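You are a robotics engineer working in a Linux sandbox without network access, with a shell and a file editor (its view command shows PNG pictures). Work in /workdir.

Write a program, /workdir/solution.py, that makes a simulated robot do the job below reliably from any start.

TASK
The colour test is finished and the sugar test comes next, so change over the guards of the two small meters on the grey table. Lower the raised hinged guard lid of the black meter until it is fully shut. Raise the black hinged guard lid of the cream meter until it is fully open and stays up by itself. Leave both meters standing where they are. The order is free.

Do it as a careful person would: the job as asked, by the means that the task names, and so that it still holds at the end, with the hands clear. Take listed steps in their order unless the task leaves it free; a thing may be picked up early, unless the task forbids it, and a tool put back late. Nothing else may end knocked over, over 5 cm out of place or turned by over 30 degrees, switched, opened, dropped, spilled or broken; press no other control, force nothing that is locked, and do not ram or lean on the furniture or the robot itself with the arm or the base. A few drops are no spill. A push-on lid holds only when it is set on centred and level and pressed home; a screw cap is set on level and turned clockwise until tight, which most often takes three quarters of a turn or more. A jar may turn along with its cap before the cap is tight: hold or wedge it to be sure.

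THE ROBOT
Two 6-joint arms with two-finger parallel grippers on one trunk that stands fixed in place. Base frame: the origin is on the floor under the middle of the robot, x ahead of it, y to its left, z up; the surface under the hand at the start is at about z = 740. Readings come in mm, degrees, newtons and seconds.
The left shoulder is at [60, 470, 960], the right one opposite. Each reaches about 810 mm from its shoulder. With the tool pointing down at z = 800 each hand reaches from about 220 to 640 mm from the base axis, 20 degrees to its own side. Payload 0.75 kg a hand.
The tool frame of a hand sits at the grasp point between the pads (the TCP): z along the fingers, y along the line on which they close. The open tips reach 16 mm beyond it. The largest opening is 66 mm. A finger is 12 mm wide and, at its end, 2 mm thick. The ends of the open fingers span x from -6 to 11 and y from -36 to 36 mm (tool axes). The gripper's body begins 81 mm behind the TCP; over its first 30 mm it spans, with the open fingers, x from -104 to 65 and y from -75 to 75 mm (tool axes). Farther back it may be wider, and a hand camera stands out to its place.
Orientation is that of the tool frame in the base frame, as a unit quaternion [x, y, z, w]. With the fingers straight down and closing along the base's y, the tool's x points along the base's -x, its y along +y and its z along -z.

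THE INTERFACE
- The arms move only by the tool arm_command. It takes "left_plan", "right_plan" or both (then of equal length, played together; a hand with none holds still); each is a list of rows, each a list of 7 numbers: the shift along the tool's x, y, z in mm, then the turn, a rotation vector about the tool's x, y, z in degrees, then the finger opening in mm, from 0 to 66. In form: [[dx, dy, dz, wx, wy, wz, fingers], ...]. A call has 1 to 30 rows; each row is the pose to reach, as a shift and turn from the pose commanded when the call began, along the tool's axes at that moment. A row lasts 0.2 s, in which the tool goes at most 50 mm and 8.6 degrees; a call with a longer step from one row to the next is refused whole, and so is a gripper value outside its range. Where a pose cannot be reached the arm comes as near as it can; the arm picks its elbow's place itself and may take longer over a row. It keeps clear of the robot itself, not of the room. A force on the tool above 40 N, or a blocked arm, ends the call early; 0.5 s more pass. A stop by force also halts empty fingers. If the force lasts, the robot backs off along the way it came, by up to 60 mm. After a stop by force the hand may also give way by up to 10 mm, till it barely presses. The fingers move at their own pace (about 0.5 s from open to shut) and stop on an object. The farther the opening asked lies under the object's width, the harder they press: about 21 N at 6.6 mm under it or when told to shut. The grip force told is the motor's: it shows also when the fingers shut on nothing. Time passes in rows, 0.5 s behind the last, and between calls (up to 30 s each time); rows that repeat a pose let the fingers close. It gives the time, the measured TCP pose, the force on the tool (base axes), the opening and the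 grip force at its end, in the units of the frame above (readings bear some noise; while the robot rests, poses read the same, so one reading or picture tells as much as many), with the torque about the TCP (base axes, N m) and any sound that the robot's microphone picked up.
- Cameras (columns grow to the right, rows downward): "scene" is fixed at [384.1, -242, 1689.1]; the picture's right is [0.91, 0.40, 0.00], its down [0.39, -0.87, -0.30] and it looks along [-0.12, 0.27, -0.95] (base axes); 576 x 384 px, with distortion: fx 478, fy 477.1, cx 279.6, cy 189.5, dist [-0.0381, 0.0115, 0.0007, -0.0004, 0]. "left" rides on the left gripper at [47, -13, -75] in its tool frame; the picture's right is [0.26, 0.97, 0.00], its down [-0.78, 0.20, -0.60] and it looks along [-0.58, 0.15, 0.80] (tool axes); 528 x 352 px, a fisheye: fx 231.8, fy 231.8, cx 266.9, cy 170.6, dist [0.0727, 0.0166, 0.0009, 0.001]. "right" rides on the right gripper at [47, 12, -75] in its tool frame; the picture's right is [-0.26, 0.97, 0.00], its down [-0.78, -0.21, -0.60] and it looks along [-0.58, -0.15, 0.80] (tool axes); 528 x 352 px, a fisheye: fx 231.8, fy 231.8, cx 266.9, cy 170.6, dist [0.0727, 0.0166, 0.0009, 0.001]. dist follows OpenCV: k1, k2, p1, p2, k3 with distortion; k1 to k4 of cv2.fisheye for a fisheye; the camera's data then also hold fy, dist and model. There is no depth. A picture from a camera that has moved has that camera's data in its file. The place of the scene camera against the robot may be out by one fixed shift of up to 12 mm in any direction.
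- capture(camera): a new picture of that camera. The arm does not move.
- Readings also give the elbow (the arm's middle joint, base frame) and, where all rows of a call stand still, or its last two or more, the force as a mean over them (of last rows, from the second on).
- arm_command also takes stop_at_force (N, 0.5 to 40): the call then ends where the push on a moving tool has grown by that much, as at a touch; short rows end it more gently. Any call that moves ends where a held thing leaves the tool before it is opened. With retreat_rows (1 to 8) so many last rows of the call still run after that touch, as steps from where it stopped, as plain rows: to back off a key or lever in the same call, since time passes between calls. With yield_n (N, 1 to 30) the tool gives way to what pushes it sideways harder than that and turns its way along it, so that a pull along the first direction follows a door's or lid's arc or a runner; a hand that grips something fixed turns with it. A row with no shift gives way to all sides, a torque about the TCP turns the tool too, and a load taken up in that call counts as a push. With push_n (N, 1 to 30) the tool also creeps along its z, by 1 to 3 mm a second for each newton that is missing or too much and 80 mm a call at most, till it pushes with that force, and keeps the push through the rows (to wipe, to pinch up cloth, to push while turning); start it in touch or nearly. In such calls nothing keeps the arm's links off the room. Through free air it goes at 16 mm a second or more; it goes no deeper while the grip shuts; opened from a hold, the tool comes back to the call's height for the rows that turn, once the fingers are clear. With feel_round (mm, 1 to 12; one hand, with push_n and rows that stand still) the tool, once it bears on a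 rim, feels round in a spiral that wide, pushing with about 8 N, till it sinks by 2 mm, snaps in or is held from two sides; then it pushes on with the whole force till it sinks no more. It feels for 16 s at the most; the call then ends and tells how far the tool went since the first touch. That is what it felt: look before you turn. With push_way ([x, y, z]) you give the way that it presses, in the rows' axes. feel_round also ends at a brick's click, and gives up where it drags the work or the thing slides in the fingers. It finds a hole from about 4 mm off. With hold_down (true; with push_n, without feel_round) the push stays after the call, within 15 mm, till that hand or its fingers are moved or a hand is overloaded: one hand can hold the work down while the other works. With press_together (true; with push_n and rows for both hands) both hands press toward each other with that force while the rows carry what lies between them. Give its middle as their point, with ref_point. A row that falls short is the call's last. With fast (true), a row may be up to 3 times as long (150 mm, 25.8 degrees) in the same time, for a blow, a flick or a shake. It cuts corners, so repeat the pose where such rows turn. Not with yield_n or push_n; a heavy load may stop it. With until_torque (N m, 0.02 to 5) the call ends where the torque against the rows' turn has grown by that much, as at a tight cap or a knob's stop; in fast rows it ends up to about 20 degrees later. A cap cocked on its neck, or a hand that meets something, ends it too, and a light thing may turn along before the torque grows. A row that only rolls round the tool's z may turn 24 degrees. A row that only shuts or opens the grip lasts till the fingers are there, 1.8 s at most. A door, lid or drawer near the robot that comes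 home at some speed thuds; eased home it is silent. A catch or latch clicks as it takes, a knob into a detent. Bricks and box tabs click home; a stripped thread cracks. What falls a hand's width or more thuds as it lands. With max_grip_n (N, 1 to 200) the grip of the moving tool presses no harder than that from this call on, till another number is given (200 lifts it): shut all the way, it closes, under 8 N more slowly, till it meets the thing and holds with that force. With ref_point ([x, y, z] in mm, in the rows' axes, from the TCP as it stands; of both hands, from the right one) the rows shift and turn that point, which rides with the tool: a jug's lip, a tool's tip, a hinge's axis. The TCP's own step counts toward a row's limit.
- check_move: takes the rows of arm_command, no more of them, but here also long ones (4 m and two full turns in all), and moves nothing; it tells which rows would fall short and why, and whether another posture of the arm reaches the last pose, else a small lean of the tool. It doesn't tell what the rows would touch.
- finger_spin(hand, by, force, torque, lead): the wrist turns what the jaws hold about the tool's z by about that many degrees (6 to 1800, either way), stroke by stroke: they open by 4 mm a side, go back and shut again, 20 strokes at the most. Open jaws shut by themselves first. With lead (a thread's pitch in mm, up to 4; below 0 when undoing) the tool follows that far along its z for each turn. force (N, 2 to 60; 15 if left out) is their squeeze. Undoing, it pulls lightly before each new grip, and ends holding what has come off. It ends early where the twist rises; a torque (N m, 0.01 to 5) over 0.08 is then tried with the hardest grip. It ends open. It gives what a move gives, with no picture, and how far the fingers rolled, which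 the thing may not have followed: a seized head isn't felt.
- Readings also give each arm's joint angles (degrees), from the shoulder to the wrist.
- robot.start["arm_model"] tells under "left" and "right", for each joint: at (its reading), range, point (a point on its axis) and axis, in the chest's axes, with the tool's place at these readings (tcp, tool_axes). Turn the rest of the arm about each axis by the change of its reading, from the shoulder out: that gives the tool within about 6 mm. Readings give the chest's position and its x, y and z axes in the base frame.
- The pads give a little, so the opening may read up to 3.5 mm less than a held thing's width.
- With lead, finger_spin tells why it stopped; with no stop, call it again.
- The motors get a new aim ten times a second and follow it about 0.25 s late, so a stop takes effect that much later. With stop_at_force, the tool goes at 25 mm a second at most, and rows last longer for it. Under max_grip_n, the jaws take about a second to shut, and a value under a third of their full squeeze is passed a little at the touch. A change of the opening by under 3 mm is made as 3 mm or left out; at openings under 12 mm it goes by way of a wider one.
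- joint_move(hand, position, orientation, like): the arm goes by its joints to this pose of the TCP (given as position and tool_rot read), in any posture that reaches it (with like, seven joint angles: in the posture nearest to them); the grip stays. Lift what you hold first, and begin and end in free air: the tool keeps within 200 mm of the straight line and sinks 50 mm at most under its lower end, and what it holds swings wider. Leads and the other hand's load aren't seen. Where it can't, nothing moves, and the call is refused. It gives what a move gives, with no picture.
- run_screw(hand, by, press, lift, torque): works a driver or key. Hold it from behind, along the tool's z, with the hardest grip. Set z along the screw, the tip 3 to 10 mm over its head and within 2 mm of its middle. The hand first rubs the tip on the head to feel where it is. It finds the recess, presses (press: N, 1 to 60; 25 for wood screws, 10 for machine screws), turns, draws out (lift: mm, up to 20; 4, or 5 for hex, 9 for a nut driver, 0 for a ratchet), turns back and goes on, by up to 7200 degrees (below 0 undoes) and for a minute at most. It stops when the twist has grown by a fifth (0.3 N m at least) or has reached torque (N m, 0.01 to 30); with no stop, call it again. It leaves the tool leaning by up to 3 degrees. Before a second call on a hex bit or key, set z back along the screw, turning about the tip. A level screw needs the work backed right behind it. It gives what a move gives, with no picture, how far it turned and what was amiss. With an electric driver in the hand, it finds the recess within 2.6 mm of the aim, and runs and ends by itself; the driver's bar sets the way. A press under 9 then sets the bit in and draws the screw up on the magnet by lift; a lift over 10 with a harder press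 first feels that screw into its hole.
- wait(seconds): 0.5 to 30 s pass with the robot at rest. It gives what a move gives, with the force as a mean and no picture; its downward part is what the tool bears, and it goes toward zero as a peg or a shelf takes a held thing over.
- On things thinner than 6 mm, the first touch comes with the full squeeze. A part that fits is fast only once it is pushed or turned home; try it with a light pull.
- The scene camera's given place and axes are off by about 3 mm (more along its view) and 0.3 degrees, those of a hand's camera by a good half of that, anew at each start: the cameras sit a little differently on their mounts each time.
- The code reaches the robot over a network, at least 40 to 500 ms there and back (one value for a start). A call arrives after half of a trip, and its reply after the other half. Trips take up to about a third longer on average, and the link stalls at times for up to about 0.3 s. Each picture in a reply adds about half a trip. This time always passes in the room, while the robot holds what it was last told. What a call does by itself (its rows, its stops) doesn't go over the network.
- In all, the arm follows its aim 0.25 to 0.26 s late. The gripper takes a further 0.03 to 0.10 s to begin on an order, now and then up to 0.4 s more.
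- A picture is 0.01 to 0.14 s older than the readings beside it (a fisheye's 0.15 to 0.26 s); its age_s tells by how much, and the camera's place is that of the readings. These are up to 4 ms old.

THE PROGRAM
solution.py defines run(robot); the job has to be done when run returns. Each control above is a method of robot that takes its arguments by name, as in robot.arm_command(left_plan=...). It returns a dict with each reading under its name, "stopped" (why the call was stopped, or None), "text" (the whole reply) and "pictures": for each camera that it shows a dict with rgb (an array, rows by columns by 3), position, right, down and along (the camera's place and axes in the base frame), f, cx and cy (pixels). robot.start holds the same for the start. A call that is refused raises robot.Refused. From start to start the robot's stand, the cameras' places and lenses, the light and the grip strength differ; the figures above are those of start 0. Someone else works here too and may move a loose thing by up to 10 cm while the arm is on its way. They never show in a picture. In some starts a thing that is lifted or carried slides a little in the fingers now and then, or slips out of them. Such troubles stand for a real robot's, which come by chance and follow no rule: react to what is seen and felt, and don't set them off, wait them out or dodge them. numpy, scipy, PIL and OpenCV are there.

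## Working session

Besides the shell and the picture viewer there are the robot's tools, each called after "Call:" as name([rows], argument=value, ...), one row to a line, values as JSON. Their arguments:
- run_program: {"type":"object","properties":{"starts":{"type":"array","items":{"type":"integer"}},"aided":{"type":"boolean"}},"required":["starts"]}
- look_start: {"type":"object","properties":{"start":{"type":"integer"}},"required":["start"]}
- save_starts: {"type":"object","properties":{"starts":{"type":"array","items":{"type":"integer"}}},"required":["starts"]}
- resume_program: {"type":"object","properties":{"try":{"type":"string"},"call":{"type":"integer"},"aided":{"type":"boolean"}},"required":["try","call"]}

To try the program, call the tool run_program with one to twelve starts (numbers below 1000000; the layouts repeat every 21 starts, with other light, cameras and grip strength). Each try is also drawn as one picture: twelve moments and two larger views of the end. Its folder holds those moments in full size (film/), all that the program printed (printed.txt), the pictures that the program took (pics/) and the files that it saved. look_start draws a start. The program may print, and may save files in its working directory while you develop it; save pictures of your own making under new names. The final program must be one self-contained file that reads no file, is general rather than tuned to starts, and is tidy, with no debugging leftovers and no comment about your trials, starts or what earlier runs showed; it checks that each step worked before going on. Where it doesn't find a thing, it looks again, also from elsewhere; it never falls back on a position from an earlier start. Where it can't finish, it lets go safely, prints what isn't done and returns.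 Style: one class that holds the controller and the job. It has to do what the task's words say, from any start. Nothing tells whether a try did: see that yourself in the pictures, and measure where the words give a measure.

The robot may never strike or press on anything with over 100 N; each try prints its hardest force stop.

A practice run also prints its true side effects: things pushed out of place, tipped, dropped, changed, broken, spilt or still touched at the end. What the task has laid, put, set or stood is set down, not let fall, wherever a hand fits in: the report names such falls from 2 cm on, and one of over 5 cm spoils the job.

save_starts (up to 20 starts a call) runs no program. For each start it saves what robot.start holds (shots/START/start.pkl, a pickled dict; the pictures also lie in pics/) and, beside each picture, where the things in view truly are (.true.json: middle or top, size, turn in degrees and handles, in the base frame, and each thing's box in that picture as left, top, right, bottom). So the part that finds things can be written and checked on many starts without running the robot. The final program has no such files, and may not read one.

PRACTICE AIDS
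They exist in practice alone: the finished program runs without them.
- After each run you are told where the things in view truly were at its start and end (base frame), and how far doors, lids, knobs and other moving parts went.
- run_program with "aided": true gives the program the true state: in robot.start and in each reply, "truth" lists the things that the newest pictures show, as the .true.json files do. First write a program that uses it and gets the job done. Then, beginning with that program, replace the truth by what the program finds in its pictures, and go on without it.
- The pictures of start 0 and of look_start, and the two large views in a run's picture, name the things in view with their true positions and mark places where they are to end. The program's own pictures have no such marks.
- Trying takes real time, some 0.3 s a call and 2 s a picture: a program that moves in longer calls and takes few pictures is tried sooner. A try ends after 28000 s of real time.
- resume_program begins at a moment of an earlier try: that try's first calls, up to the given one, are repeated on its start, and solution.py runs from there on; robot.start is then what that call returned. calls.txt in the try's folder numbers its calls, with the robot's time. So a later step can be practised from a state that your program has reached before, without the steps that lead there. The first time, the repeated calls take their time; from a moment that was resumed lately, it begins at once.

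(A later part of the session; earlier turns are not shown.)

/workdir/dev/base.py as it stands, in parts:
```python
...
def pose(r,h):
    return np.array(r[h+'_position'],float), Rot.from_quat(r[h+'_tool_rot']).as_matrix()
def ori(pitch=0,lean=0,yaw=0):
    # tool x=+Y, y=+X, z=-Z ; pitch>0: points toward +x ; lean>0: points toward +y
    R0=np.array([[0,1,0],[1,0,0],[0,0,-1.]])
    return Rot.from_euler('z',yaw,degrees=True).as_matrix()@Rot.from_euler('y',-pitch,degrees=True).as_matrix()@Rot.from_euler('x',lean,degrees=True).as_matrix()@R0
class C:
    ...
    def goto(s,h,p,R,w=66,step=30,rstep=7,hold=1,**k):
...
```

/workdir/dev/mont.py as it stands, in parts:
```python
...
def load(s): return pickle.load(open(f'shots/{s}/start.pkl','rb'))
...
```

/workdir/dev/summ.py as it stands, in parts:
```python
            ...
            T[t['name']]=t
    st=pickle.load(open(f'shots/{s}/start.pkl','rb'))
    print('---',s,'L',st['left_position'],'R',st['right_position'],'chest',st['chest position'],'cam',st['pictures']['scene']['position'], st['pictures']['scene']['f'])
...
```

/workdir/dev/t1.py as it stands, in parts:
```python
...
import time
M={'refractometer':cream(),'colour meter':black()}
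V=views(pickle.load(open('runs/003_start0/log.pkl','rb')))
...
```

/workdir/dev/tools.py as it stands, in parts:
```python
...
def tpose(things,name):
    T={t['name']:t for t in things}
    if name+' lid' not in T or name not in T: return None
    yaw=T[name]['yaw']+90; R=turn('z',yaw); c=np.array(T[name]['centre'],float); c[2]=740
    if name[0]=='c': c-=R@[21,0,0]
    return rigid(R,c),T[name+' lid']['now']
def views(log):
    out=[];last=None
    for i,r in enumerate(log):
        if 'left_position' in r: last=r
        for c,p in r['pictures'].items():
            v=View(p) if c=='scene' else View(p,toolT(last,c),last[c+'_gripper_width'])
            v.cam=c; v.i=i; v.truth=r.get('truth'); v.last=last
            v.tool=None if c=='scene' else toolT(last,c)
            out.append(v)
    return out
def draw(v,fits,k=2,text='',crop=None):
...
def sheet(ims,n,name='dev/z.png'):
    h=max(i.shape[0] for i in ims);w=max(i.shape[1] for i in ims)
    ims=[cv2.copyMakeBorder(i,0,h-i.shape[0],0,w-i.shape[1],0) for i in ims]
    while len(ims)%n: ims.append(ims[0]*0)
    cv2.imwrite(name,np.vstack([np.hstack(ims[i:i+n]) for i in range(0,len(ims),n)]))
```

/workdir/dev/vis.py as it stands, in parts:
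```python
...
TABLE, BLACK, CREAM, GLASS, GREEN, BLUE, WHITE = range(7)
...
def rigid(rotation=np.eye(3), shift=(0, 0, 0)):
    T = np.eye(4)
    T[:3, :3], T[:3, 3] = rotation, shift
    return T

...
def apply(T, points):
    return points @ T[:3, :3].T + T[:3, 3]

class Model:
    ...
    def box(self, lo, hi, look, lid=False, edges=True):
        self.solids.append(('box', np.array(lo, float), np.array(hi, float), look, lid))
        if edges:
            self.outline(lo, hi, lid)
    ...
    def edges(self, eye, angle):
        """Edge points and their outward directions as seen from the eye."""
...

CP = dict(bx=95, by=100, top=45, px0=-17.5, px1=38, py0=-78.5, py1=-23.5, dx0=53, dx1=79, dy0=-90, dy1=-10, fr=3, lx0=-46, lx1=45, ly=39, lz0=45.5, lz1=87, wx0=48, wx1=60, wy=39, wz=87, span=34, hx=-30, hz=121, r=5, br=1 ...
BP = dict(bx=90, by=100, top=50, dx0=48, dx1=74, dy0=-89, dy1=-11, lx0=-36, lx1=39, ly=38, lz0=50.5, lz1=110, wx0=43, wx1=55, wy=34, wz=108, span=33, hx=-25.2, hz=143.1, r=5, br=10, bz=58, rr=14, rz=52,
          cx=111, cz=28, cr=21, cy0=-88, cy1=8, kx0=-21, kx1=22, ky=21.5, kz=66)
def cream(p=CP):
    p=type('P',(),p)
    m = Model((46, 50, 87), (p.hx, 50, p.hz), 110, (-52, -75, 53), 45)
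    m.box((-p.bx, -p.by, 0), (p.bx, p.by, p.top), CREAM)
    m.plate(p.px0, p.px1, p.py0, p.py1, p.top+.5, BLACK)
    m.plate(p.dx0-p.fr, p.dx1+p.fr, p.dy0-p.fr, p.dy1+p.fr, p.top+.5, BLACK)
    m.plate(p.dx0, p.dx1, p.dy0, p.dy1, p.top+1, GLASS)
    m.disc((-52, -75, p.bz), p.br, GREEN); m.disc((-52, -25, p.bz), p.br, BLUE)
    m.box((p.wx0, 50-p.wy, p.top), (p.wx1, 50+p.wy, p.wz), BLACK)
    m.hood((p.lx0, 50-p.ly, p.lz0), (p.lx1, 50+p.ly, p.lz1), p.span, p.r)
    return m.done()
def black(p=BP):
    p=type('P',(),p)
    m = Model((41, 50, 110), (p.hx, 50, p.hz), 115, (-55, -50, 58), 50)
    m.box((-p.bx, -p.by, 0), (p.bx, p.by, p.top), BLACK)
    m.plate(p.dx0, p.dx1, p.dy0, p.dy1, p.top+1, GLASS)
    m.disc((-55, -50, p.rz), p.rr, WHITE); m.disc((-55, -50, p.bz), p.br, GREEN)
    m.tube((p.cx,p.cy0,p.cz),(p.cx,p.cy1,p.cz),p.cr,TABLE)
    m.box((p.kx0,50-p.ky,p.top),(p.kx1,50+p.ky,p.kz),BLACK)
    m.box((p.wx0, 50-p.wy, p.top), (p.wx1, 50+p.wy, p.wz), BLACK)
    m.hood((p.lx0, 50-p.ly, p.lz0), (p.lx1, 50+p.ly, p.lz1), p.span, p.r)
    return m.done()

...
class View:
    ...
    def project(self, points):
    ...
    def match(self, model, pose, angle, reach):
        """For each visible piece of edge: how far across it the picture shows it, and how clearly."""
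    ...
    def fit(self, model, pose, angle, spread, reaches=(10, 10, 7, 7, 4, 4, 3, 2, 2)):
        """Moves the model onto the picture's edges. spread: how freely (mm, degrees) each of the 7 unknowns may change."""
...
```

View /workdir/dev/z.png

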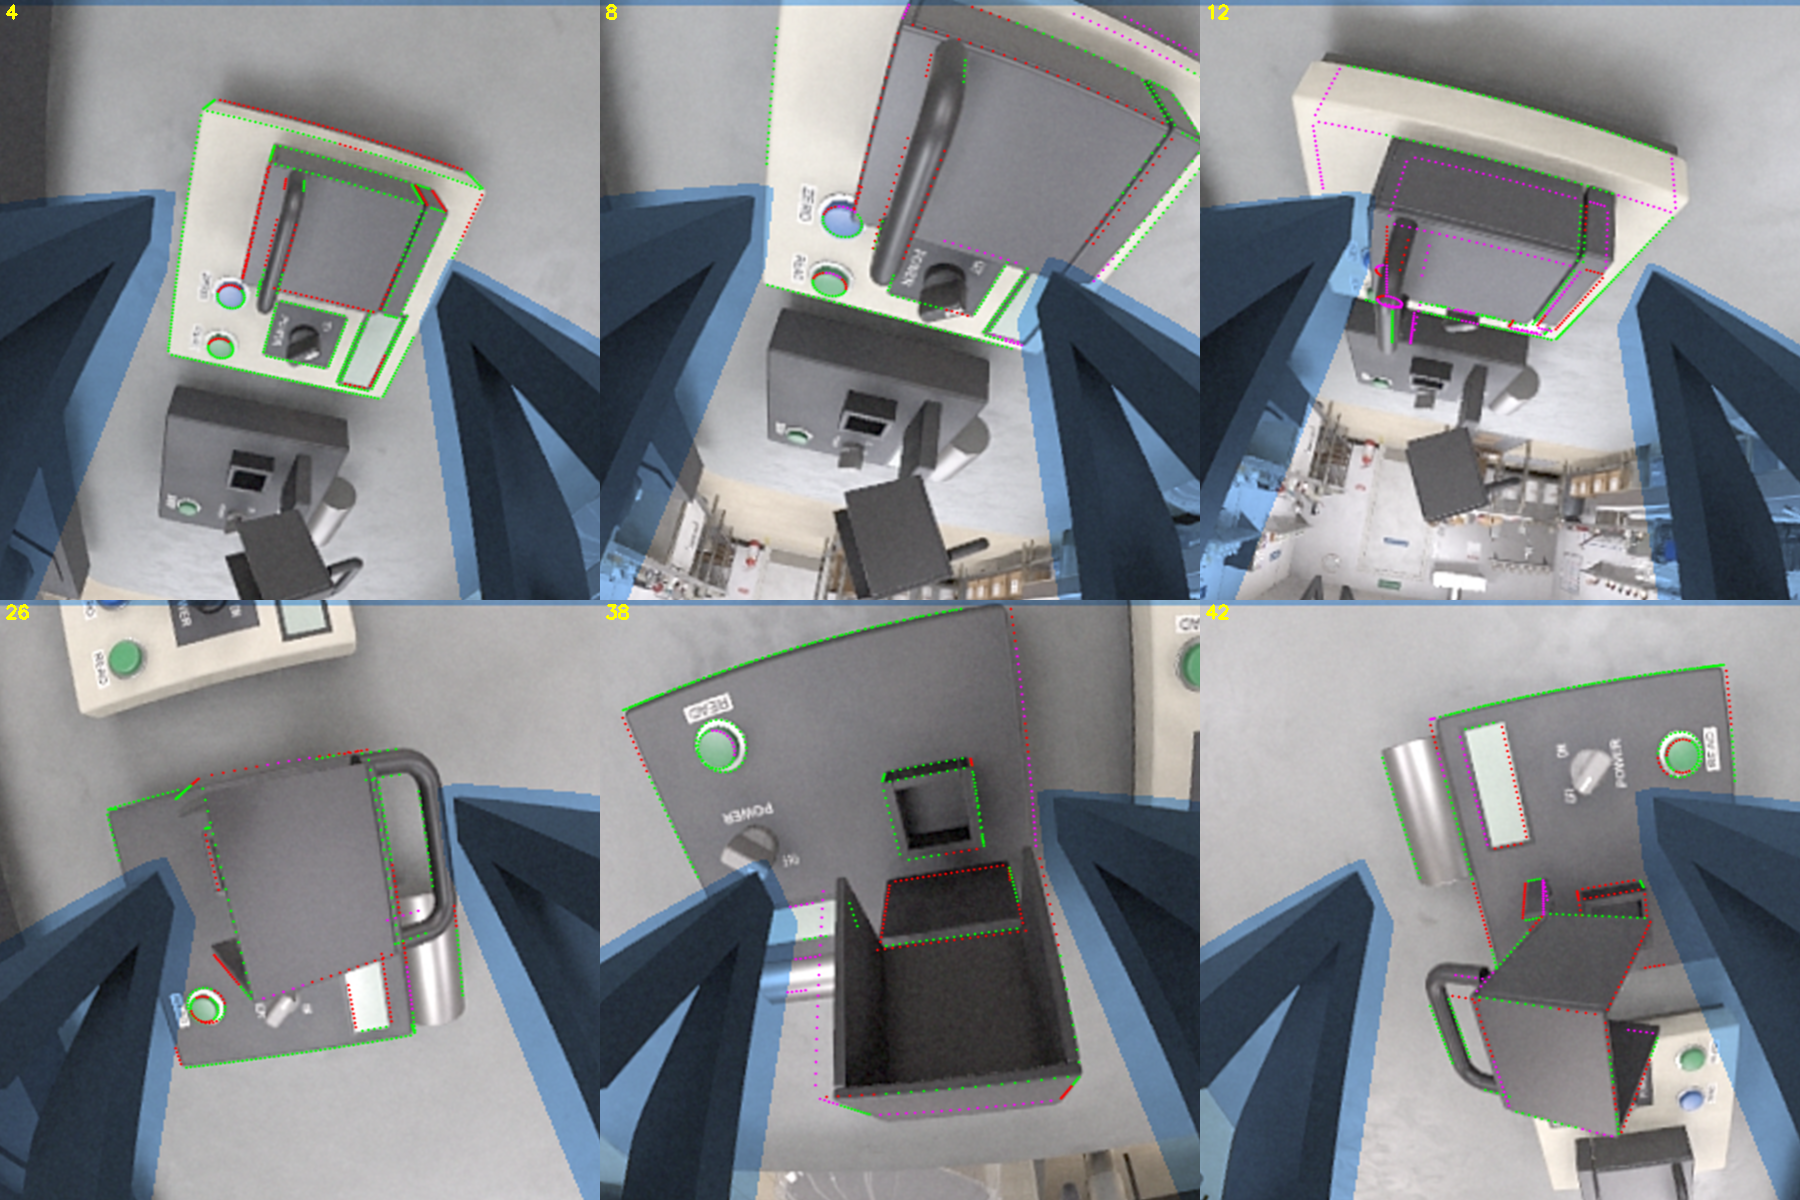

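```bash
cd /workdir && python3 - <<'E'
import re
s=open('dev/vis.py').read()
s=s.replace("CP = dict(bx=95,","CP = dict(pl=7, pin=4, wy0=39, bx=95,").replace("BP = dict(bx=90,","BP = dict(pl=7, pin=4, bx=90,").replace("lx0=-36, lx1=39, ly=38","lx0=-34, lx1=39, ly=35").replace("span=33","span=31")
s=s.replace("m.box((-p.bx, -p.by, 0), (p.bx, p.by, p.top), CREAM)","m.box((-p.bx, -p.by, p.pl), (p.bx, p.by, p.top), CREAM)\n    m.box((p.pin-p.bx, p.pin-p.by, 0), (p.bx-p.pin, p.by-p.pin, p.pl), BLACK)")
s=s.replace("m.box((-p.bx, -p.by, 0), (p.bx, p.by, p.top), BLACK)","m.box((-p.bx, -p.by, p.pl), (p.bx, p.by, p.top), BLACK)\n    m.box((p.pin-p.bx, p.pin-p.by, 0), (p.bx-p.pin, p.by-p.pin, p.pl), BLACK)")
open('dev/vis.py','w').write(s)
E
cat > dev/ba.py <<'E'
from tools import *
import vis
def data(name):
    out=[]
    V=[]
    for run in sys.argv[2:]: V+=views(pickle.load(open(f'runs/{run}/log.pkl','rb')))
    for s in range(0,40,2):
        st=pickle.load(open(f'shots/{s}/start.pkl','rb'))
        for v in views([st]):
            v.truth=json.load(open(f'shots/{s}/pics/000_{v.cam}.true.json'))['things']; v.i=1000+s; V.append(v)
    for v in V:
        tp=tpose(v.truth or [],name)
        if tp is None: continue
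        if v.cam!='scene' and v.last[v.cam+'_gripper_width']<60: continue
        out.append((v,*tp))
    return out
name=sys.argv[1]; build,P=(cream,dict(CP)) if name[0]=='r' else (black,dict(BP))
name='refractometer' if name[0]=='r' else 'colour meter'
D=data(name); keys=list(P); P0=dict(P)
sig=np.array([.05 if k in ('top','hx','hz') else .3 if k in('bx','by') else 4 for k in keys])
centre=rigid(shift=build(P).hinge)
def nudge(pose,v): return pose@centre@rigid(Rot.from_rotvec(v[3:6],degrees=True).as_matrix(),v[:3])@np.linalg.inv(centre)
poses={}
for it in range(7):
    M=build(P); Ms=[]
    for k in keys:
        for e in (.02,-.02):
            m=build({**P,k:P[k]+e})
            if m.points.shape==M.points.shape: Ms.append((m,e)); break
    H=np.diag(1/sig**2); g=np.array([P0[k]-P[k] for k in keys])/sig**2; sup=[]
    for n,(v,T,a) in enumerate(D):
        if it in (0,2,4): f=v.fit(M,T,a,[15,15,15,4,4,4,.01],reaches=(16,12,10,7,7,4,4,3,2,2))
        elif poses.get(n) is not None: f=v.fit(M,poses[n],a,[15,15,15,4,4,4,.01],reaches=(3,2))
        else: f=None
        poses[n]=None
        if f is None or f['support']<.5 or f['count']<30: continue
        poses[n]=T=f['pose']; sup.append(f['support'])
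        reach=4 if it<3 else 2
        m=v.match(M,T,a,reach); eye=apply(np.linalg.inv(T),v.frame[:3,3])
        res=lambda T,pts:((v.project(apply(T,pts))-m['pixels'])*m['normals']).sum(-1).mean(1)
        A=np.array([res(T,mm.edges(eye,a)[0][m['index']])/e for mm,e in Ms]).T
        B=np.array([res(nudge(T,d*.05),m['points'])/.05 for d in np.eye(6)]).T
        w=m['weight']/(1+(m['miss']/(reach*.5))**2)
        Hb=np.linalg.inv(B.T@(B*w[:,None])+np.eye(6)*1e-2); AB=A.T@(B*w[:,None])
        H+=A.T@(A*w[:,None])-AB@Hb@AB.T; g+=A.T@(w*m['miss'])-AB@Hb@(B.T@(w*m['miss']))
    d=np.linalg.solve(H,g)
    for k,x in zip(keys,d): P[k]+=x
    print(it,len(sup),len(D),np.mean(sup).round(3))
print(', '.join(f'{k}={P[k]:.1f}' for k in keys)); print(dict(zip(keys,np.sqrt(np.diag(np.linalg.inv(H))).round(1).tolist())))
E
python3 dev/ba.py r 003_start0 004_start0 & python3 dev/ba.py c 003_start0 004_start0 > dev/c.txt; wait; cat dev/c.txt
```

```text
0 77 96 0.719
1 77 96 0.807
2 80 96 0.815
3 80 96 0.816
4 79 96 0.812
5 79 96 0.815
6 79 96 0.815
pl=18.7, pin=6.1, wy0=39.0, bx=94.6, by=100.0, top=45.0, px0=-17.2, px1=36.8, py0=-77.0, py1=-23.1, dx0=53.2, dx1=76.3, dy0=-86.8, dy1=-12.9, fr=4.7, lx0=-46.9, lx1=45.4, ly=39.3, lz0=47.0, lz1=88.0, wx0=46.5, wx1=59.1, wy=39.2, wz=84.7, span=34.5, hx=-30.0, hz=121.0, r=4.8, br=11.1, bz=49.6
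{'pl': 0.4, 'pin': 0.2, 'wy0': 4.0, 'bx': 0.1, 'by': 0.1, 'top': 0.0, 'px0': 0.1, 'px1': 0.2, 'py0': 0.2, 'py1': 0.2, 'dx0': 0.2, 'dx1': 0.2, 'dy0': 0.3, 'dy1': 0.2, 'fr': 0.1, 'lx0': 0.1, 'lx1': 0.2, 'ly': 0.1, 'lz0': 0.2, 'lz1': 0.2, 'wx0': 0.2, 'wx1': 0.2, 'wy': 0.1, 'wz': 0.3, 'span': 0.2, 'hx': 0.0, 'hz': 0.0, 'r': 0.1, 'br': 0.1, 'bz': 0.2}
0 61 90 0.619
1 61 90 0.653
2 66 90 0.665
3 66 90 0.671
4 66 90 0.675
5 63 90 0.684
6 62 90 0.688
pl=5.5, pin=0.5, bx=89.9, by=99.2, top=50.0, dx0=47.2, dx1=72.0, dy0=-88.2, dy1=-12.2, lx0=-40.3, lx1=37.6, ly=34.2, lz0=51.6, lz1=110.7, wx0=41.0, wx1=54.8, wy=33.8, wz=107.7, span=34.6, hx=-25.2, hz=143.1, r=4.7, br=10.6, bz=55.8, rr=14.3, rz=53.3, cx=110.1, cz=22.8, cr=20.9, cy0=-88.0, cy1=8.0, kx0=-19.7, kx1=17.8, ky=19.0, kz=66.5
{'pl': 0.3, 'pin': 0.1, 'bx': 0.1, 'by': 0.1, 'top': 0.0, 'dx0': 0.2, 'dx1': 0.2, 'dy0': 0.4, 'dy1': 0.3, 'lx0': 0.2, 'lx1': 0.2, 'ly': 0.1, 'lz0': 0.2, 'lz1': 0.2, 'wx0': 0.2, 'wx1': 0.2, 'wy': 0.2, 'wz': 0.4, 'span': 0.2, 'hx': 0.0, 'hz': 0.0, 'r': 0.1, 'br': 0.1, 'bz': 0.4, 'rr': 0.1, 'rz': 0.4, 'cx': 0.5, 'cz': 1.1, 'cr': 0.5, 'cy0': 4.0, 'cy1': 4.0, 'kx0': 0.2, 'kx1': 0.3, 'ky': 0.2, 'kz': 0.4}
```

```bash
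cd /workdir && python3 - <<'E'
import re
s=open('dev/vis.py').read()
s=re.sub(r"CP = dict\(.*?\)\nBP = dict\(.*?\)\n","""CP = dict(pl=9, pin=3, bx=94.6, by=100.0, top=45.0, px0=-17.2, px1=36.8, py0=-77.0, py1=-23.1, dx0=53.2, dx1=76.3, dy0=-86.8, dy1=-12.9, fr=4.7, lx0=-46.9, lx1=45.4, ly=39.3, lz0=47.0, lz1=88.0, wx0=46.5, wx1=59.1, wy=39.2, wz=84.7, span=34.5, hx=-30.0, hz=121.0, r=4.8, br=11.1, bz=49.6)
BP = dict(pl=7, pin=2, bx=89.9, by=99.2, top=50.0, dx0=47.2, dx1=72.0, dy0=-88.2, dy1=-12.2, lx0=-40.3, lx1=37.6, ly=34.2, lz0=51.6, lz1=110.7, wx0=41.0, wx1=54.8, wy=33.8, wz=107.7, span=34.6, hx=-25.2, hz=143.1, r=4.7, br=10.6, bz=55.8, rr=14.3, rz=53.3, cx=110.1, cz=22.8, cr=20.9, cy0=-88.0, cy1=8.0, kx0=-19.7, kx1=17.8, ky=19.0, kz=66.5)
""",s,flags=re.S)
open('dev/vis.py','w').write(s)
E
cat > dev/t2.py <<'E'
from tools import *
M={'refractometer':cream(),'colour meter':black()}
ims=[]
for run,sel in [('003_start0',{12:(250,100,220),38:(240,150,260),42:(290,140,240),32:(290,150,220)}),('004_start0',{79:(270,150,220),37:(240,150,240),47:(220,130,260),35:(240,100,220)})]:
  for v in views(pickle.load(open(f'runs/{run}/log.pkl','rb'))):
    if v.i not in sel: continue
    name='refractometer' if v.cam=='left' else 'colour meter'
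    tp=tpose(v.truth,name)
    f=v.fit(M[name],*tp,[15,15,15,4,4,4,.01],reaches=(16,16,12,10,10,7,7,4,4,3,2,2))
    E=tp[0]@np.linalg.inv(f['pose'])
    print(v.i,v.cam,'sup %.2f n %.0f'%(f['support'],f['count']),'tcp err',apply(E,v.tool[:3,3])-v.tool[:3,3],'rot',Rot.from_matrix(E[:3,:3]).as_rotvec(degrees=True))
    ims.append(cv2.resize(draw(v,[f],3,str(v.i),crop=sel[v.i]),(480,480),interpolation=cv2.INTER_AREA))
sheet(ims,4)
E
python3 dev/t2.py
```

```text
12 left sup 0.39 n 48 tcp err [-3.7  6.9 12.2] rot [-0.1 -0.4  1.7]
32 right sup 0.66 n 54 tcp err [0.  1.1 2.3] rot [-1.3 -1.1  2.7]
38 right sup 0.76 n 59 tcp err [ 5.5 -0.3 -0.7] rot [-1.2 -0.3  2.9]
42 right sup 0.81 n 67 tcp err [ 3.6  2.1 -0.3] rot [-1.6  0.2  2.7]
35 left sup 0.78 n 64 tcp err [ 3.3 -0.6  3.1] rot [-1.3  0.6  0.9]
37 left sup 0.61 n 54 tcp err [ 1.8 -1.6  3.1] rot [0.2 0.4 1. ]
47 right sup 0.63 n 53 tcp err [-1.9 -0.7 -3.8] rot [-1.2 -1.3  2.7]
79 right sup 0.58 n 56 tcp err [1.4 0.9 0.3] rot [-1.5 -0.3  2.4]
```

View /workdir/dev/z.png

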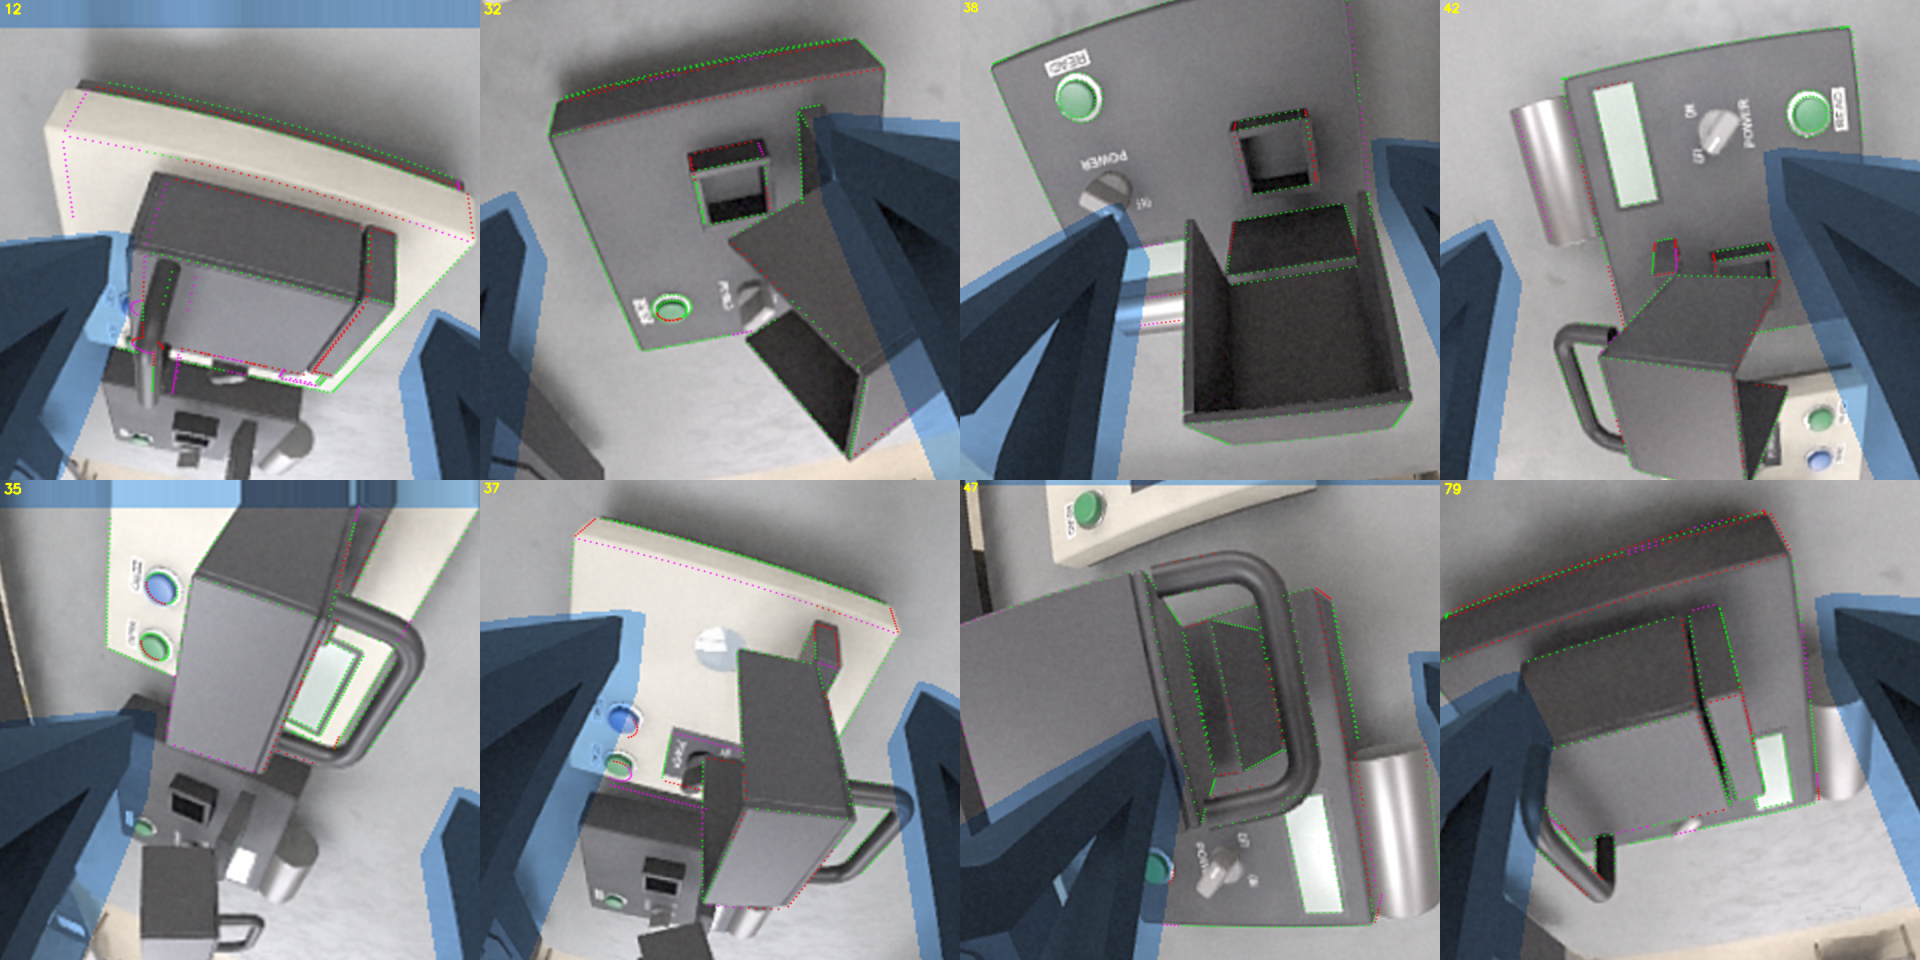

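```bash
cd /workdir && head -c 900 runs/004_start0/calls.txt; python3 - <<'E'
import re
s=open('dev/vis.py').read()
s=re.sub(r"\n    m.box\(\(p.pin-p.bx.*","",s).replace("pl=9, pin=3","pl=3").replace("pl=7, pin=2","pl=3")
open('dev/vis.py','w').write(s)
E
(python3 dev/ba.py r 003_start0 004_start0 | tail -3 | head -2 > dev/r.txt & python3 dev/ba.py c 003_start0 004_start0 | tail -3 | head -2 > dev/c.txt; wait); echo; cat dev/r.txt dev/c.txt
cat dev/base.py > solution.py; cat >> solution.py <<'E'

def run(robot):
    c=C(robot); rec=[]
    orig=c.cmd
    def cmd(**k):
        r=orig(**k); rec.append((k,r)); return r
    c.cmd=cmd
    rng=np.random.default_rng(0)
    for h,s in (('left',1),('right',-1)):
        p0=np.array([430,s*150,1020.])
        O=ori(0,-20*s,180 if s>0 else 0)
        if s>0: c.goto(h,[350,200,1050],ori(0,0,135))
        O=ori(0,20,180 if s>0 else 0)
        c.goto(h,p0,O)
        for i in range(22):
            d=rng.normal(size=3); d*=rng.choice([8,20,45])/np.linalg.norm(d)
            c.goto(h,p0+d,Rot.from_rotvec(rng.normal(size=3)*4,degrees=True).as_matrix()@O,step=rng.choice([6,25]),hold=int(rng.choice([0,1])))
        c.goto(h,[300,s*400,1080],O)
    pickle.dump((robot.start,rec),open('rec.pkl','wb'))
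E
```

```text
1 2.9 s arm_command
2 5.3 s arm_command
3 5.6 s capture
4 8.7 s arm_command
5 9.0 s capture
6 10.8 s arm_command
7 12.0 s arm_command
8 12.3 s capture
9 13.8 s arm_command
10 15.0 s arm_command
11 15.4 s capture
12 17.4 s arm_command
13 18.6 s arm_command
14 18.9 s capture
15 20.7 s arm_command
16 21.1 s capture
17 23.2 s arm_command
18 23.6 s capture
19 25.7 s arm_command
20 26.1 s capture
21 28.2 s arm_command
22 28.6 s capture
23 30.8 s arm_command
24 31.1 s capture
25 33.2 s arm_command
26 33.6 s capture
27 35.7 s arm_command
28 36.1 s capture
29 38.3 s arm_command
30 38.6 s capture
31 41.2 s arm_command
32 41.6 s capture
33 43.7 s arm_command
34 44.0 s capture
35 46.0 s arm_command
36 46.3 s capture
37 48.3 s arm_command
38 48.7 s capture
39 50.4 s arm_command
40 50.8 s capture
41 52.9 s arm_command
42 53.3 s capture
43 55.9 s arm_command
44 59.1 s arm_command
45 59.4 s capture
46 6
6 78 96 0.819
pl=18.5, bx=94.5, by=99.9, top=45.0, px0=-17.2, px1=36.8, py0=-77.0, py1=-23.1, dx0=53.2, dx1=76.3, dy0=-86.7, dy1=-12.9, fr=4.7, lx0=-46.9, lx1=45.4, ly=39.3, lz0=47.1, lz1=88.0, wx0=46.4, wx1=59.0, wy=39.1, wz=84.8, span=34.4, hx=-30.0, hz=121.0, r=4.8, br=11.0, bz=49.5
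6 63 90 0.69
pl=7.5, bx=89.8, by=99.1, top=50.0, dx0=47.0, dx1=71.7, dy0=-88.2, dy1=-12.3, lx0=-40.6, lx1=37.3, ly=34.0, lz0=51.5, lz1=110.7, wx0=40.8, wx1=54.7, wy=33.8, wz=107.8, span=34.5, hx=-25.2, hz=143.1, r=4.7, br=10.6, bz=56.1, rr=14.3, rz=53.9, cx=109.4, cz=21.4, cr=21.4, cy0=-88.0, cy1=8.0, kx0=-19.6, kx1=17.3, ky=18.1, kz=67.4
```

Call:
run_program(starts=[1,2])

```text
start 1: the program ran to its end; ended at 87 s after 49 calls; force stops 0; side effects: none; picture: runs/005_start1/film.png
truly, at the start (base frame, mm): colour meter lid middle [480.0, -150.0, 903.0], turned to 115.0 degrees (shut 0.0, open 115.0); refractometer lid middle [418.0, 120.0, 820.0], turned to -0.0 degrees (shut 0.0, open 110.0); refractometer zero button middle [378.0, 45.0, 788.0], slid to -0.0 (shut 0.0, open 4.0); refractometer power switch middle [440.0, 20.0, 798.0], turned to 0.0 degrees (shut 0.0, open 90.0); refractometer read button middle [378.0, -5.0, 788.0], slid to -0.0 (shut 0.0, open 4.0); refractometer middle [430.0, 70.0, 783.0], turned -90.0 degrees; colour meter read button middle [375.0, -250.0, 793.0], slid to -0.0 (shut 0.0, open 4.0); colour meter power switch middle [433.0, -250.0, 803.0], turned to 0.0 degrees (shut 0.0, open 90.0); colour meter middle [451.0, -200.0, 794.0], turned -90.0 degrees
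truly, at the end (base frame, mm): colour meter lid middle [480.0, -150.0, 903.0], turned to 115.0 degrees (shut 0.0, open 115.0); refractometer lid middle [418.0, 120.0, 820.0], turned to -0.0 degrees (shut 0.0, open 110.0); colour meter read button middle [375.0, -250.0, 793.0], slid to -0.0 (shut 0.0, open 4.0); colour meter power switch middle [433.0, -250.0, 803.0], turned to 0.0 degrees (shut 0.0, open 90.0); colour meter middle [451.0, -200.0, 794.0], turned -90.0 degrees
truly, parts that move: colour meter lid turns from 0 (shut) to 115 (open) degrees: 115 at the start, 115 to 115 on the way, 115 at the end; refractometer lid turns from 0 (shut) to 110 (open) degrees: -0 at the start, -0 to -0 on the way, -0 at the end; refractometer zero button slides from 0 (shut) to 4 (open) mm: -0 at the start, -0 to -0 on the way, -0 at the end; refractometer power switch turns from 0 (shut) to 90 (open) degrees: 0 at the start, 0 to 0 on the way, 0 at the end; refractometer read button slides from 0 (shut) to 4 (open) mm: -0 at the start, -0 to -0 on the way, -0 at the end; colour meter read button slides from 0 (shut) to 4 (open) mm: -0 at the start, -0 to -0 on the way, -0 at the end; colour meter power switch turns from 0 (shut) to 90 (open) degrees: 0 at the start, 0 to 0 on the way, 0 at the end
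1.5, 117.7] None []
right goto [ 415.5 -107.6 1024.2] err [-1.  -2.7  3.4] [ 0.8 -0.2 -0.4] F [-16.5, -14.0, -8.1] J [39.7, 22.2, 0.0, 67.4, 14.8, 80.6, 130.0] None []
right goto [ 429.7 -174.4  982.2] err [ 0.3  3.5 -9.1] [-1.1  1.3  0.8] F [16.4, 9.8, 0.8] J [28.5, 13.3, 0.0, 95.0, 30.9, 57.6, 112.6] None []
right goto [ 433.4 -152.5 1026.8] err [-2.5 -3.8 10.7] [ 1.2 -1.2 -0.6] F [-14.7, -11.2, -8.4] J [34.4, 14.2, 0.0, 78.1, 14.9, 72.6, 125.8] None []
right goto [ 418.1 -140.3 1032.8] err [-0.2 -0.4 -1. ] [-0.2 -0.2  0.3] F [-13.6, -11.9, -8.1] J [39.9, 15.3, 0.0, 76.6, 6.9, 73.7, 134.7] None []
right goto [ 390.7 -164.5 1036.4] err [ 4.3  4.6 -8.3] [-0.8  0.9 -0.3] F [13.3, 9.4, 2.5] J [34.4, 10.7, 0.0, 85.3, 20.3, 73.1, 113.3] None []
right goto [ 427.1 -130.4 1017.5] err [-3.9 -4.9 10. ] [ 1.  -0.8  0.3] F [-14.5, -11.9, -8.9] J [37.5, 19.9, 0.0, 70.5, 12.9, 79.9, 126.2] None []
right goto [ 402.2 -125.7 1045.7] err [  4.6   3.3 -11.9] [-1.6  1.3 -0.3] F [17.2, 12.3, 5.3] J [38.8, 18.2, 0.0, 72.5, 15.9, 78.4, 117.6] None []
right goto [ 422.5 -167.6 1014.3] err [-2.   2.1  0.1] [ 0.3 -0.1  0.7] F [17.6, 11.7, 5.3] J [32.6, 15.7, 0.0, 80.3, 18.9, 75.4, 121.5] None []
right goto [ 426.5 -152.1 1026.9] err [-1.9 -3.8 -4.2] [-0.4  1.2 -0.4] F [0.8, -1.6, -7.0] J [36.7, 14.5, 0.0, 79.7, 10.3, 71.8, 128.2] None []
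right goto [ 430.5 -160.  1002.7] err [ 1.4  1.7 16.7] [ 1.1 -2.4  0.2] F [7.7, 5.2, 6.4] J [31.0, 14.3, 0.0, 83.0, 24.0, 68.8, 116.0] None []
right goto [ 422.  -194.3 1021.7] err [  2.4   1.1 -11.4] [-0.4  1.1 -0.6] F [12.2, 8.1, 0.9] J [31.6, 13.4, 0.0, 83.3, 13.5, 74.8, 116.3] None []
right goto [ 413.5 -142.7 1028.7] err [-4.7 -3.6 11.4] [ 0.6 -1.3  0.3] F [-13.1, -11.7, -9.3] J [37.2, 16.2, 0.0, 73.9, 13.9, 80.5, 127.0] None []
right goto [ 400.6 -130.6 1048. ] err [  2.8   3.8 -10.8] [-0.8  1.3 -0.3] F [14.5, 12.0, 4.6] J [41.9, 8.9, 0.0, 86.7, 8.5, 60.5, 125.9] None []
right goto [ 419.8 -193.7 1023.8] err [-0.5 -0.3  8.5] [ 0.7 -1.1  0.1] F [-0.8, -0.1, -0.9] J [29.7, 8.7, 0.0, 87.1, 19.0, 71.2, 116.9] None []
right goto [ 397.3 -119.5 1025.2] err [-1.3 -2.8  1.7] [ 0.3 -0.   0.1] F [-11.4, -10.0, -6.2] J [40.7, 14.4, 0.0, 79.5, 13.5, 71.7, 124.6] None []
right goto [ 410.3 -189.  1030.7] err [  4.1   3.8 -10.4] [-0.8  0.8 -0.1] F [15.4, 9.9, 2.1] J [30.1, 10.9, 0.0, 86.6, 21.2, 72.5, 113.9] None []
right goto [ 300 -400 1080] err [ 0.1 -1.2  4.5] [ 1.2 -0.3  0.1] F [11.5, 2.3, 4.9] J [-0.9, -22.7, 0.0, 110.6, 21.3, 91.9, 89.6] None []

start 2: the program ran to its end; ended at 87 s after 49 calls; force stops 0; side effects: none; picture: runs/005_start2/film.png
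truly, at the start (base frame, mm): colour meter lid middle [430.0, -150.0, 903.0], turned to 115.0 degrees (shut 0.0, open 115.0); refractometer lid middle [368.0, 120.0, 820.0], turned to -0.0 degrees (shut 0.0, open 110.0); colour meter read button middle [325.0, -250.0, 793.0], slid to -0.0 (shut 0.0, open 4.0); colour meter power switch middle [383.0, -250.0, 803.0], turned to 0.0 degrees (shut 0.0, open 90.0); colour meter middle [401.0, -200.0, 794.0], turned -90.0 degrees; refractometer zero button middle [328.0, 45.0, 788.0], slid to -0.0 (shut 0.0, open 4.0); refractometer read button middle [328.0, -5.0, 788.0], slid to -0.0 (shut 0.0, open 4.0); refractometer power switch middle [390.0, 20.0, 798.0], turned to 0.0 degrees (shut 0.0, open 90.0); refractometer middle [380.0, 70.0, 783.0], turned -90.0 degrees
truly, at the end (base frame, mm): colour meter lid middle [430.0, -150.0, 903.0], turned to 115.0 degrees (shut 0.0, open 115.0); refractometer lid middle [368.0, 120.0, 820.0], turned to -0.0 degrees (shut 0.0, open 110.0); colour meter power switch middle [383.0, -250.0, 803.0], turned to 0.0 degrees (shut 0.0, open 90.0); colour meter read button middle [325.0, -250.0, 793.0], slid to -0.0 (shut 0.0, open 4.0); colour meter middle [401.0, -200.0, 794.0], turned -90.0 degrees
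truly, parts that move: colour meter lid turns from 0 (shut) to 115 (open) degrees: 115 at the start, 115 to 115 on the way, 115 at the end; refractometer lid turns from 0 (shut) to 110 (open) degrees: -0 at the start, -0 to -0 on the way, -0 at the end; colour meter read button slides from 0 (shut) to 4 (open) mm: -0 at the start, -0 to -0 on the way, -0 at the end; colour meter power switch turns from 0 (shut) to 90 (open) degrees: 0 at the start, 0 to 0 on the way, 0 at the end; refractometer zero button slides from 0 (shut) to 4 (open) mm: -0 at the start, -0 to -0 on the way, -0 at the end; refractometer read button slides from 0 (shut) to 4 (open) mm: -0 at the start, -0 to -0 on the way, -0 at the end; refractometer power switch turns from 0 (shut) to 90 (open) degrees: 0 at the start, 0 to 0 on the way, 0 at the end
, 117.9] None []
right goto [ 415.5 -107.6 1024.2] err [-1.7 -3.2  4.2] [ 0.8 -0.7 -0.3] F [-15.9, -14.7, -8.5] J [39.8, 21.7, 0.0, 68.0, 14.4, 80.1, 129.9] None []
right goto [ 429.7 -174.4  982.2] err [  2.6   3.3 -12.4] [-1.1  1.8  0.7] F [17.4, 9.0, 0.9] J [28.2, 14.1, 0.0, 94.5, 31.1, 57.9, 112.5] None []
right goto [ 433.4 -152.5 1026.8] err [-1.7 -5.5 11.4] [ 1.2 -1.5 -0.6] F [-11.1, -8.9, -6.3] J [34.4, 13.9, 0.0, 78.4, 14.6, 72.3, 125.8] None []
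right goto [ 418.1 -140.3 1032.8] err [-1.7  0.7  2.4] [-0.1 -0.1  0.3] F [-15.0, -12.9, -7.6] J [40.0, 15.1, 0.0, 76.2, 7.1, 74.2, 134.8] None []
right goto [ 390.7 -164.5 1036.4] err [  4.8   5.2 -12. ] [-1.   0.8 -0.4] F [16.3, 12.6, 3.6] J [34.6, 10.9, 0.0, 85.6, 20.1, 72.5, 113.4] None []
right goto [ 427.1 -130.4 1017.5] err [-5.3 -4.1 11. ] [ 1.1 -0.7  0.2] F [-16.4, -13.2, -9.0] J [37.7, 19.7, 0.0, 70.7, 13.0, 79.8, 126.5] None []
right goto [ 402.2 -125.7 1045.7] err [  4.4   2.3 -12.9] [-1.4  1.  -0. ] F [19.5, 14.4, 5.8] J [38.7, 17.9, 0.0, 73.1, 16.0, 77.9, 117.0] None []
right goto [ 422.5 -167.6 1014.3] err [-0.5  2.2  2.3] [ 0.5 -0.   0.6] F [17.7, 11.8, 4.0] J [32.4, 15.8, 0.0, 79.7, 19.1, 75.9, 121.5] None []
right goto [ 426.5 -152.1 1026.9] err [-0.5 -2.7 -3.8] [-0.1  0.8 -0.6] F [12.3, 7.1, 0.4] J [36.8, 14.5, 0.0, 79.7, 10.2, 71.4, 128.3] None []
right goto [ 430.5 -160.  1002.7] err [-1.   1.2 16.6] [ 0.7 -1.9  0.4] F [5.8, 4.2, 7.3] J [31.1, 14.4, 0.0, 82.9, 23.7, 69.6, 116.3] None []
right goto [ 422.  -194.3 1021.7] err [  3.7  -0.  -12.9] [-0.2  1.1 -0.6] F [17.1, 9.4, 1.6] J [31.3, 13.5, 0.0, 83.6, 13.6, 74.4, 116.0] None []
right goto [ 413.5 -142.7 1028.7] err [-5.7 -4.2 11.3] [ 0.2 -1.2  0.4] F [-15.3, -13.0, -8.8] J [37.3, 16.2, 0.0, 73.8, 13.6, 80.9, 127.2] None []
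right goto [ 400.6 -130.6 1048. ] err [  3.8   3.9 -11.7] [-1.   1.4 -0.3] F [15.9, 13.5, 5.6] J [42.0, 9.2, 0.0, 86.4, 8.3, 60.6, 126.1] None []
right goto [ 419.8 -193.7 1023.8] err [-0.8  1.1  7.6] [ 1.2 -1.3  0.3] F [7.7, 5.9, 2.3] J [29.8, 8.8, 0.0, 87.4, 19.4, 70.7, 116.4] None []
right goto [ 397.3 -119.5 1025.2] err [-1.6 -4.5  3.6] [ 0.2  0.1 -0. ] F [-13.4, -13.2, -9.0] J [40.6, 14.2, 0.0, 79.3, 13.4, 72.2, 124.8] None []
right goto [ 410.3 -189.  1030.7] err [  3.2   4.6 -11.6] [-0.8  0.6  0. ] F [16.3, 10.9, 2.3] J [30.2, 10.9, 0.0, 86.9, 21.3, 72.1, 113.7] None []
right goto [ 300 -400 1080] err [-0.5 -2.3  5.5] [ 1.4 -0.3 -0.1] F [13.2, 2.0, 4.5] J [-1.2, -22.8, 0.0, 110.6, 21.5, 92.2, 89.6] None []
```

```bash
cd /workdir && cat > dev/jl.py <<'E'
from tools import *
from base import pose
np.set_printoptions(precision=2,suppress=True,linewidth=160)
J6=[0,1,3,4,5,6]
def fk(am,q):
    T=np.eye(4); ax=[];pt=[]
    for j in J6:
        a=np.array(am['axis'][j]); p=np.array(am['point'][j],float)
        ax.append(T[:3,:3]@a); pt.append(apply(T,p))
        R=Rot.from_rotvec(a*(q[j]-am['at'][j]),degrees=True).as_matrix()
        T=T@rigid(R,p-R@p)
    tcp=apply(T,np.array(am['tcp'])); 
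    J=np.array([np.r_[np.cross(a,tcp-p)*np.pi/180,a] for a,p in zip(ax,pt)]).T
    return tcp+[0,0,960],J
for run in ['005_start1','005_start2']:
    st,rec=pickle.load(open(f'runs/{run}/rec.pkl','rb'))
    for h in ['left','right']:
        am=st['arm_model'][h]; p,R=pose(st,h); q0=np.array(st[h+'_joint angles']); out=[]
        for k,r in rec:
            if h+'_plan' not in k: continue
            row=k[h+'_plan'][-1]; p=p+R@row[:3]; R=R@Rot.from_rotvec(row[3:6],degrees=True).as_matrix()
            q=np.array(r[h+'_joint angles']); t,J=fk(am,q); pm,Rm=pose(r,h)
            e=np.linalg.solve(J,np.r_[p-pm,Rot.from_matrix(R@Rm.T).as_rotvec(degrees=True)])
            dq=(q-q0)[J6]; q0=q
            tau=J[:3].T@np.array(r[h+'_force'])*180/np.pi/1000+J[3:].T@np.array(r[h+'_ft_torque'])
            out.append(np.r_[dq,e,tau,np.linalg.norm(t-pm)])
        o=np.array(out)
        print(run,h,'fk err',o[:,-1].max())
        for j in range(6):
            u=o[:,j]>.3; d=o[:,j]<-.3; k=np.polyfit(o[:,6+j],o[:,12+j],1)
            print('  j',j,'up %.2f+-%.2f down %.2f+-%.2f'%(o[u,6+j].mean(),o[u,6+j].std(),o[d,6+j].mean(),o[d,6+j].std()),' tau fit',k,'res %.2f'%np.std(np.polyval(k,o[:,6+j])-o[:,12+j]))
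for j in (1,2): print(np.array(sorted(zip(o[:,j],o[:,6+j]))).T)
E
python3 dev/jl.py
```

```text
005_start1 left fk err 0.8114558726608285
  j 0 up 0.32+-0.09 down 0.12+-0.23  tau fit [-0.69  0.27] res 0.89
  j 1 up 0.69+-0.19 down -1.25+-0.27  tau fit [0.65 1.11] res 0.98
  j 2 up 0.25+-0.30 down -0.59+-0.33  tau fit [-7.29 -1.13] res 2.57
  j 3 up -0.18+-0.17 down -0.52+-0.14  tau fit [-0.65 -0.28] res 0.33
  j 4 up 0.23+-0.25 down -0.35+-0.27  tau fit [3.62 0.44] res 2.80
  j 5 up 0.40+-0.10 down -0.02+-0.36  tau fit [-0.06  0.  ] res 0.03
005_start1 right fk err 0.8869039465579653
  j 0 up 0.28+-0.10 down 0.05+-0.10  tau fit [ 2.1  -0.63] res 0.61
  j 1 up 0.69+-0.13 down -1.42+-0.28  tau fit [0.68 0.95] res 1.66
  j 2 up 0.43+-0.30 down -0.81+-0.25  tau fit [-7.34 -1.01] res 1.53
  j 3 up -0.02+-0.10 down -0.39+-0.16  tau fit [0.61 0.16] res 0.41
  j 4 up 0.47+-0.15 down -0.35+-0.30  tau fit [ 4.2  -0.65] res 2.50
  j 5 up 0.37+-0.13 down -0.01+-0.21  tau fit [-0.03 -0.  ] res 0.02
005_start2 left fk err 0.7809523881318895
  j 0 up 0.33+-0.12 down 0.05+-0.16  tau fit [-1.37  0.34] res 0.84
  j 1 up 0.61+-0.17 down -1.50+-0.22  tau fit [0.55 0.94] res 1.15
  j 2 up 0.39+-0.17 down -0.50+-0.32  tau fit [-7.94 -0.62] res 2.45
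  j 3 up -0.24+-0.12 down -0.65+-0.12  tau fit [-0.24 -0.11] res 0.35
  j 4 up 0.16+-0.17 down -0.44+-0.20  tau fit [4.93 0.97] res 2.63
  j 5 up 0.52+-0.18 down 0.08+-0.23  tau fit [-0.06 -0.  ] res 0.04
005_start2 right fk err 0.8897086996951726
  j 0 up 0.25+-0.13 down -0.01+-0.25  tau fit [-0.08 -0.32] res 0.84
  j 1 up 0.56+-0.12 down -1.52+-0.44  tau fit [0.84 1.18] res 1.24
  j 2 up 0.49+-0.29 down -0.56+-0.23  tau fit [-8.6  -0.19] res 2.32
  j 3 up -0.05+-0.15 down -0.38+-0.20  tau fit [0.28 0.09] res 0.43
  j 4 up 0.26+-0.20 down -0.39+-0.24  tau fit [ 3.07 -0.4 ] res 3.37
  j 5 up 0.34+-0.20 down 0.09+-0.29  tau fit [ 0.01 -0.01] res 0.04
[[-33.7   -7.6   -7.    -7.    -4.2   -4.1   -3.3   -2.1   -1.8   -1.3   -0.9   -0.4   -0.2   -0.2   -0.1   -0.1    1.2    1.4    2.7    5.4    6.1    8.3
    8.8   13.2 ]
 [ -0.85  -2.    -1.83  -1.6   -1.77  -1.73  -1.41  -1.73  -1.69  -1.7   -1.62  -0.36  -1.31   0.32  -0.74  -0.1    0.57   0.37   0.66   0.6    0.78   0.58
    0.52   0.42]]
[[-16.1  -14.9  -13.7  -12.2   -9.8   -8.5   -8.1   -5.8   -2.2   -0.8    0.     0.7    1.     2.4    3.2    4.1    6.6    7.6    8.1    9.4   12.6   14.4
   23.7   26.5 ]
 [ -0.58  -0.79  -0.58  -1.    -0.72  -0.18  -0.62  -0.36  -0.43  -0.39   0.08   0.39   0.03   0.35   0.66   0.52   0.77   0.08   0.74   0.72   0.59   0.54
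    0.06   0.97]]
```

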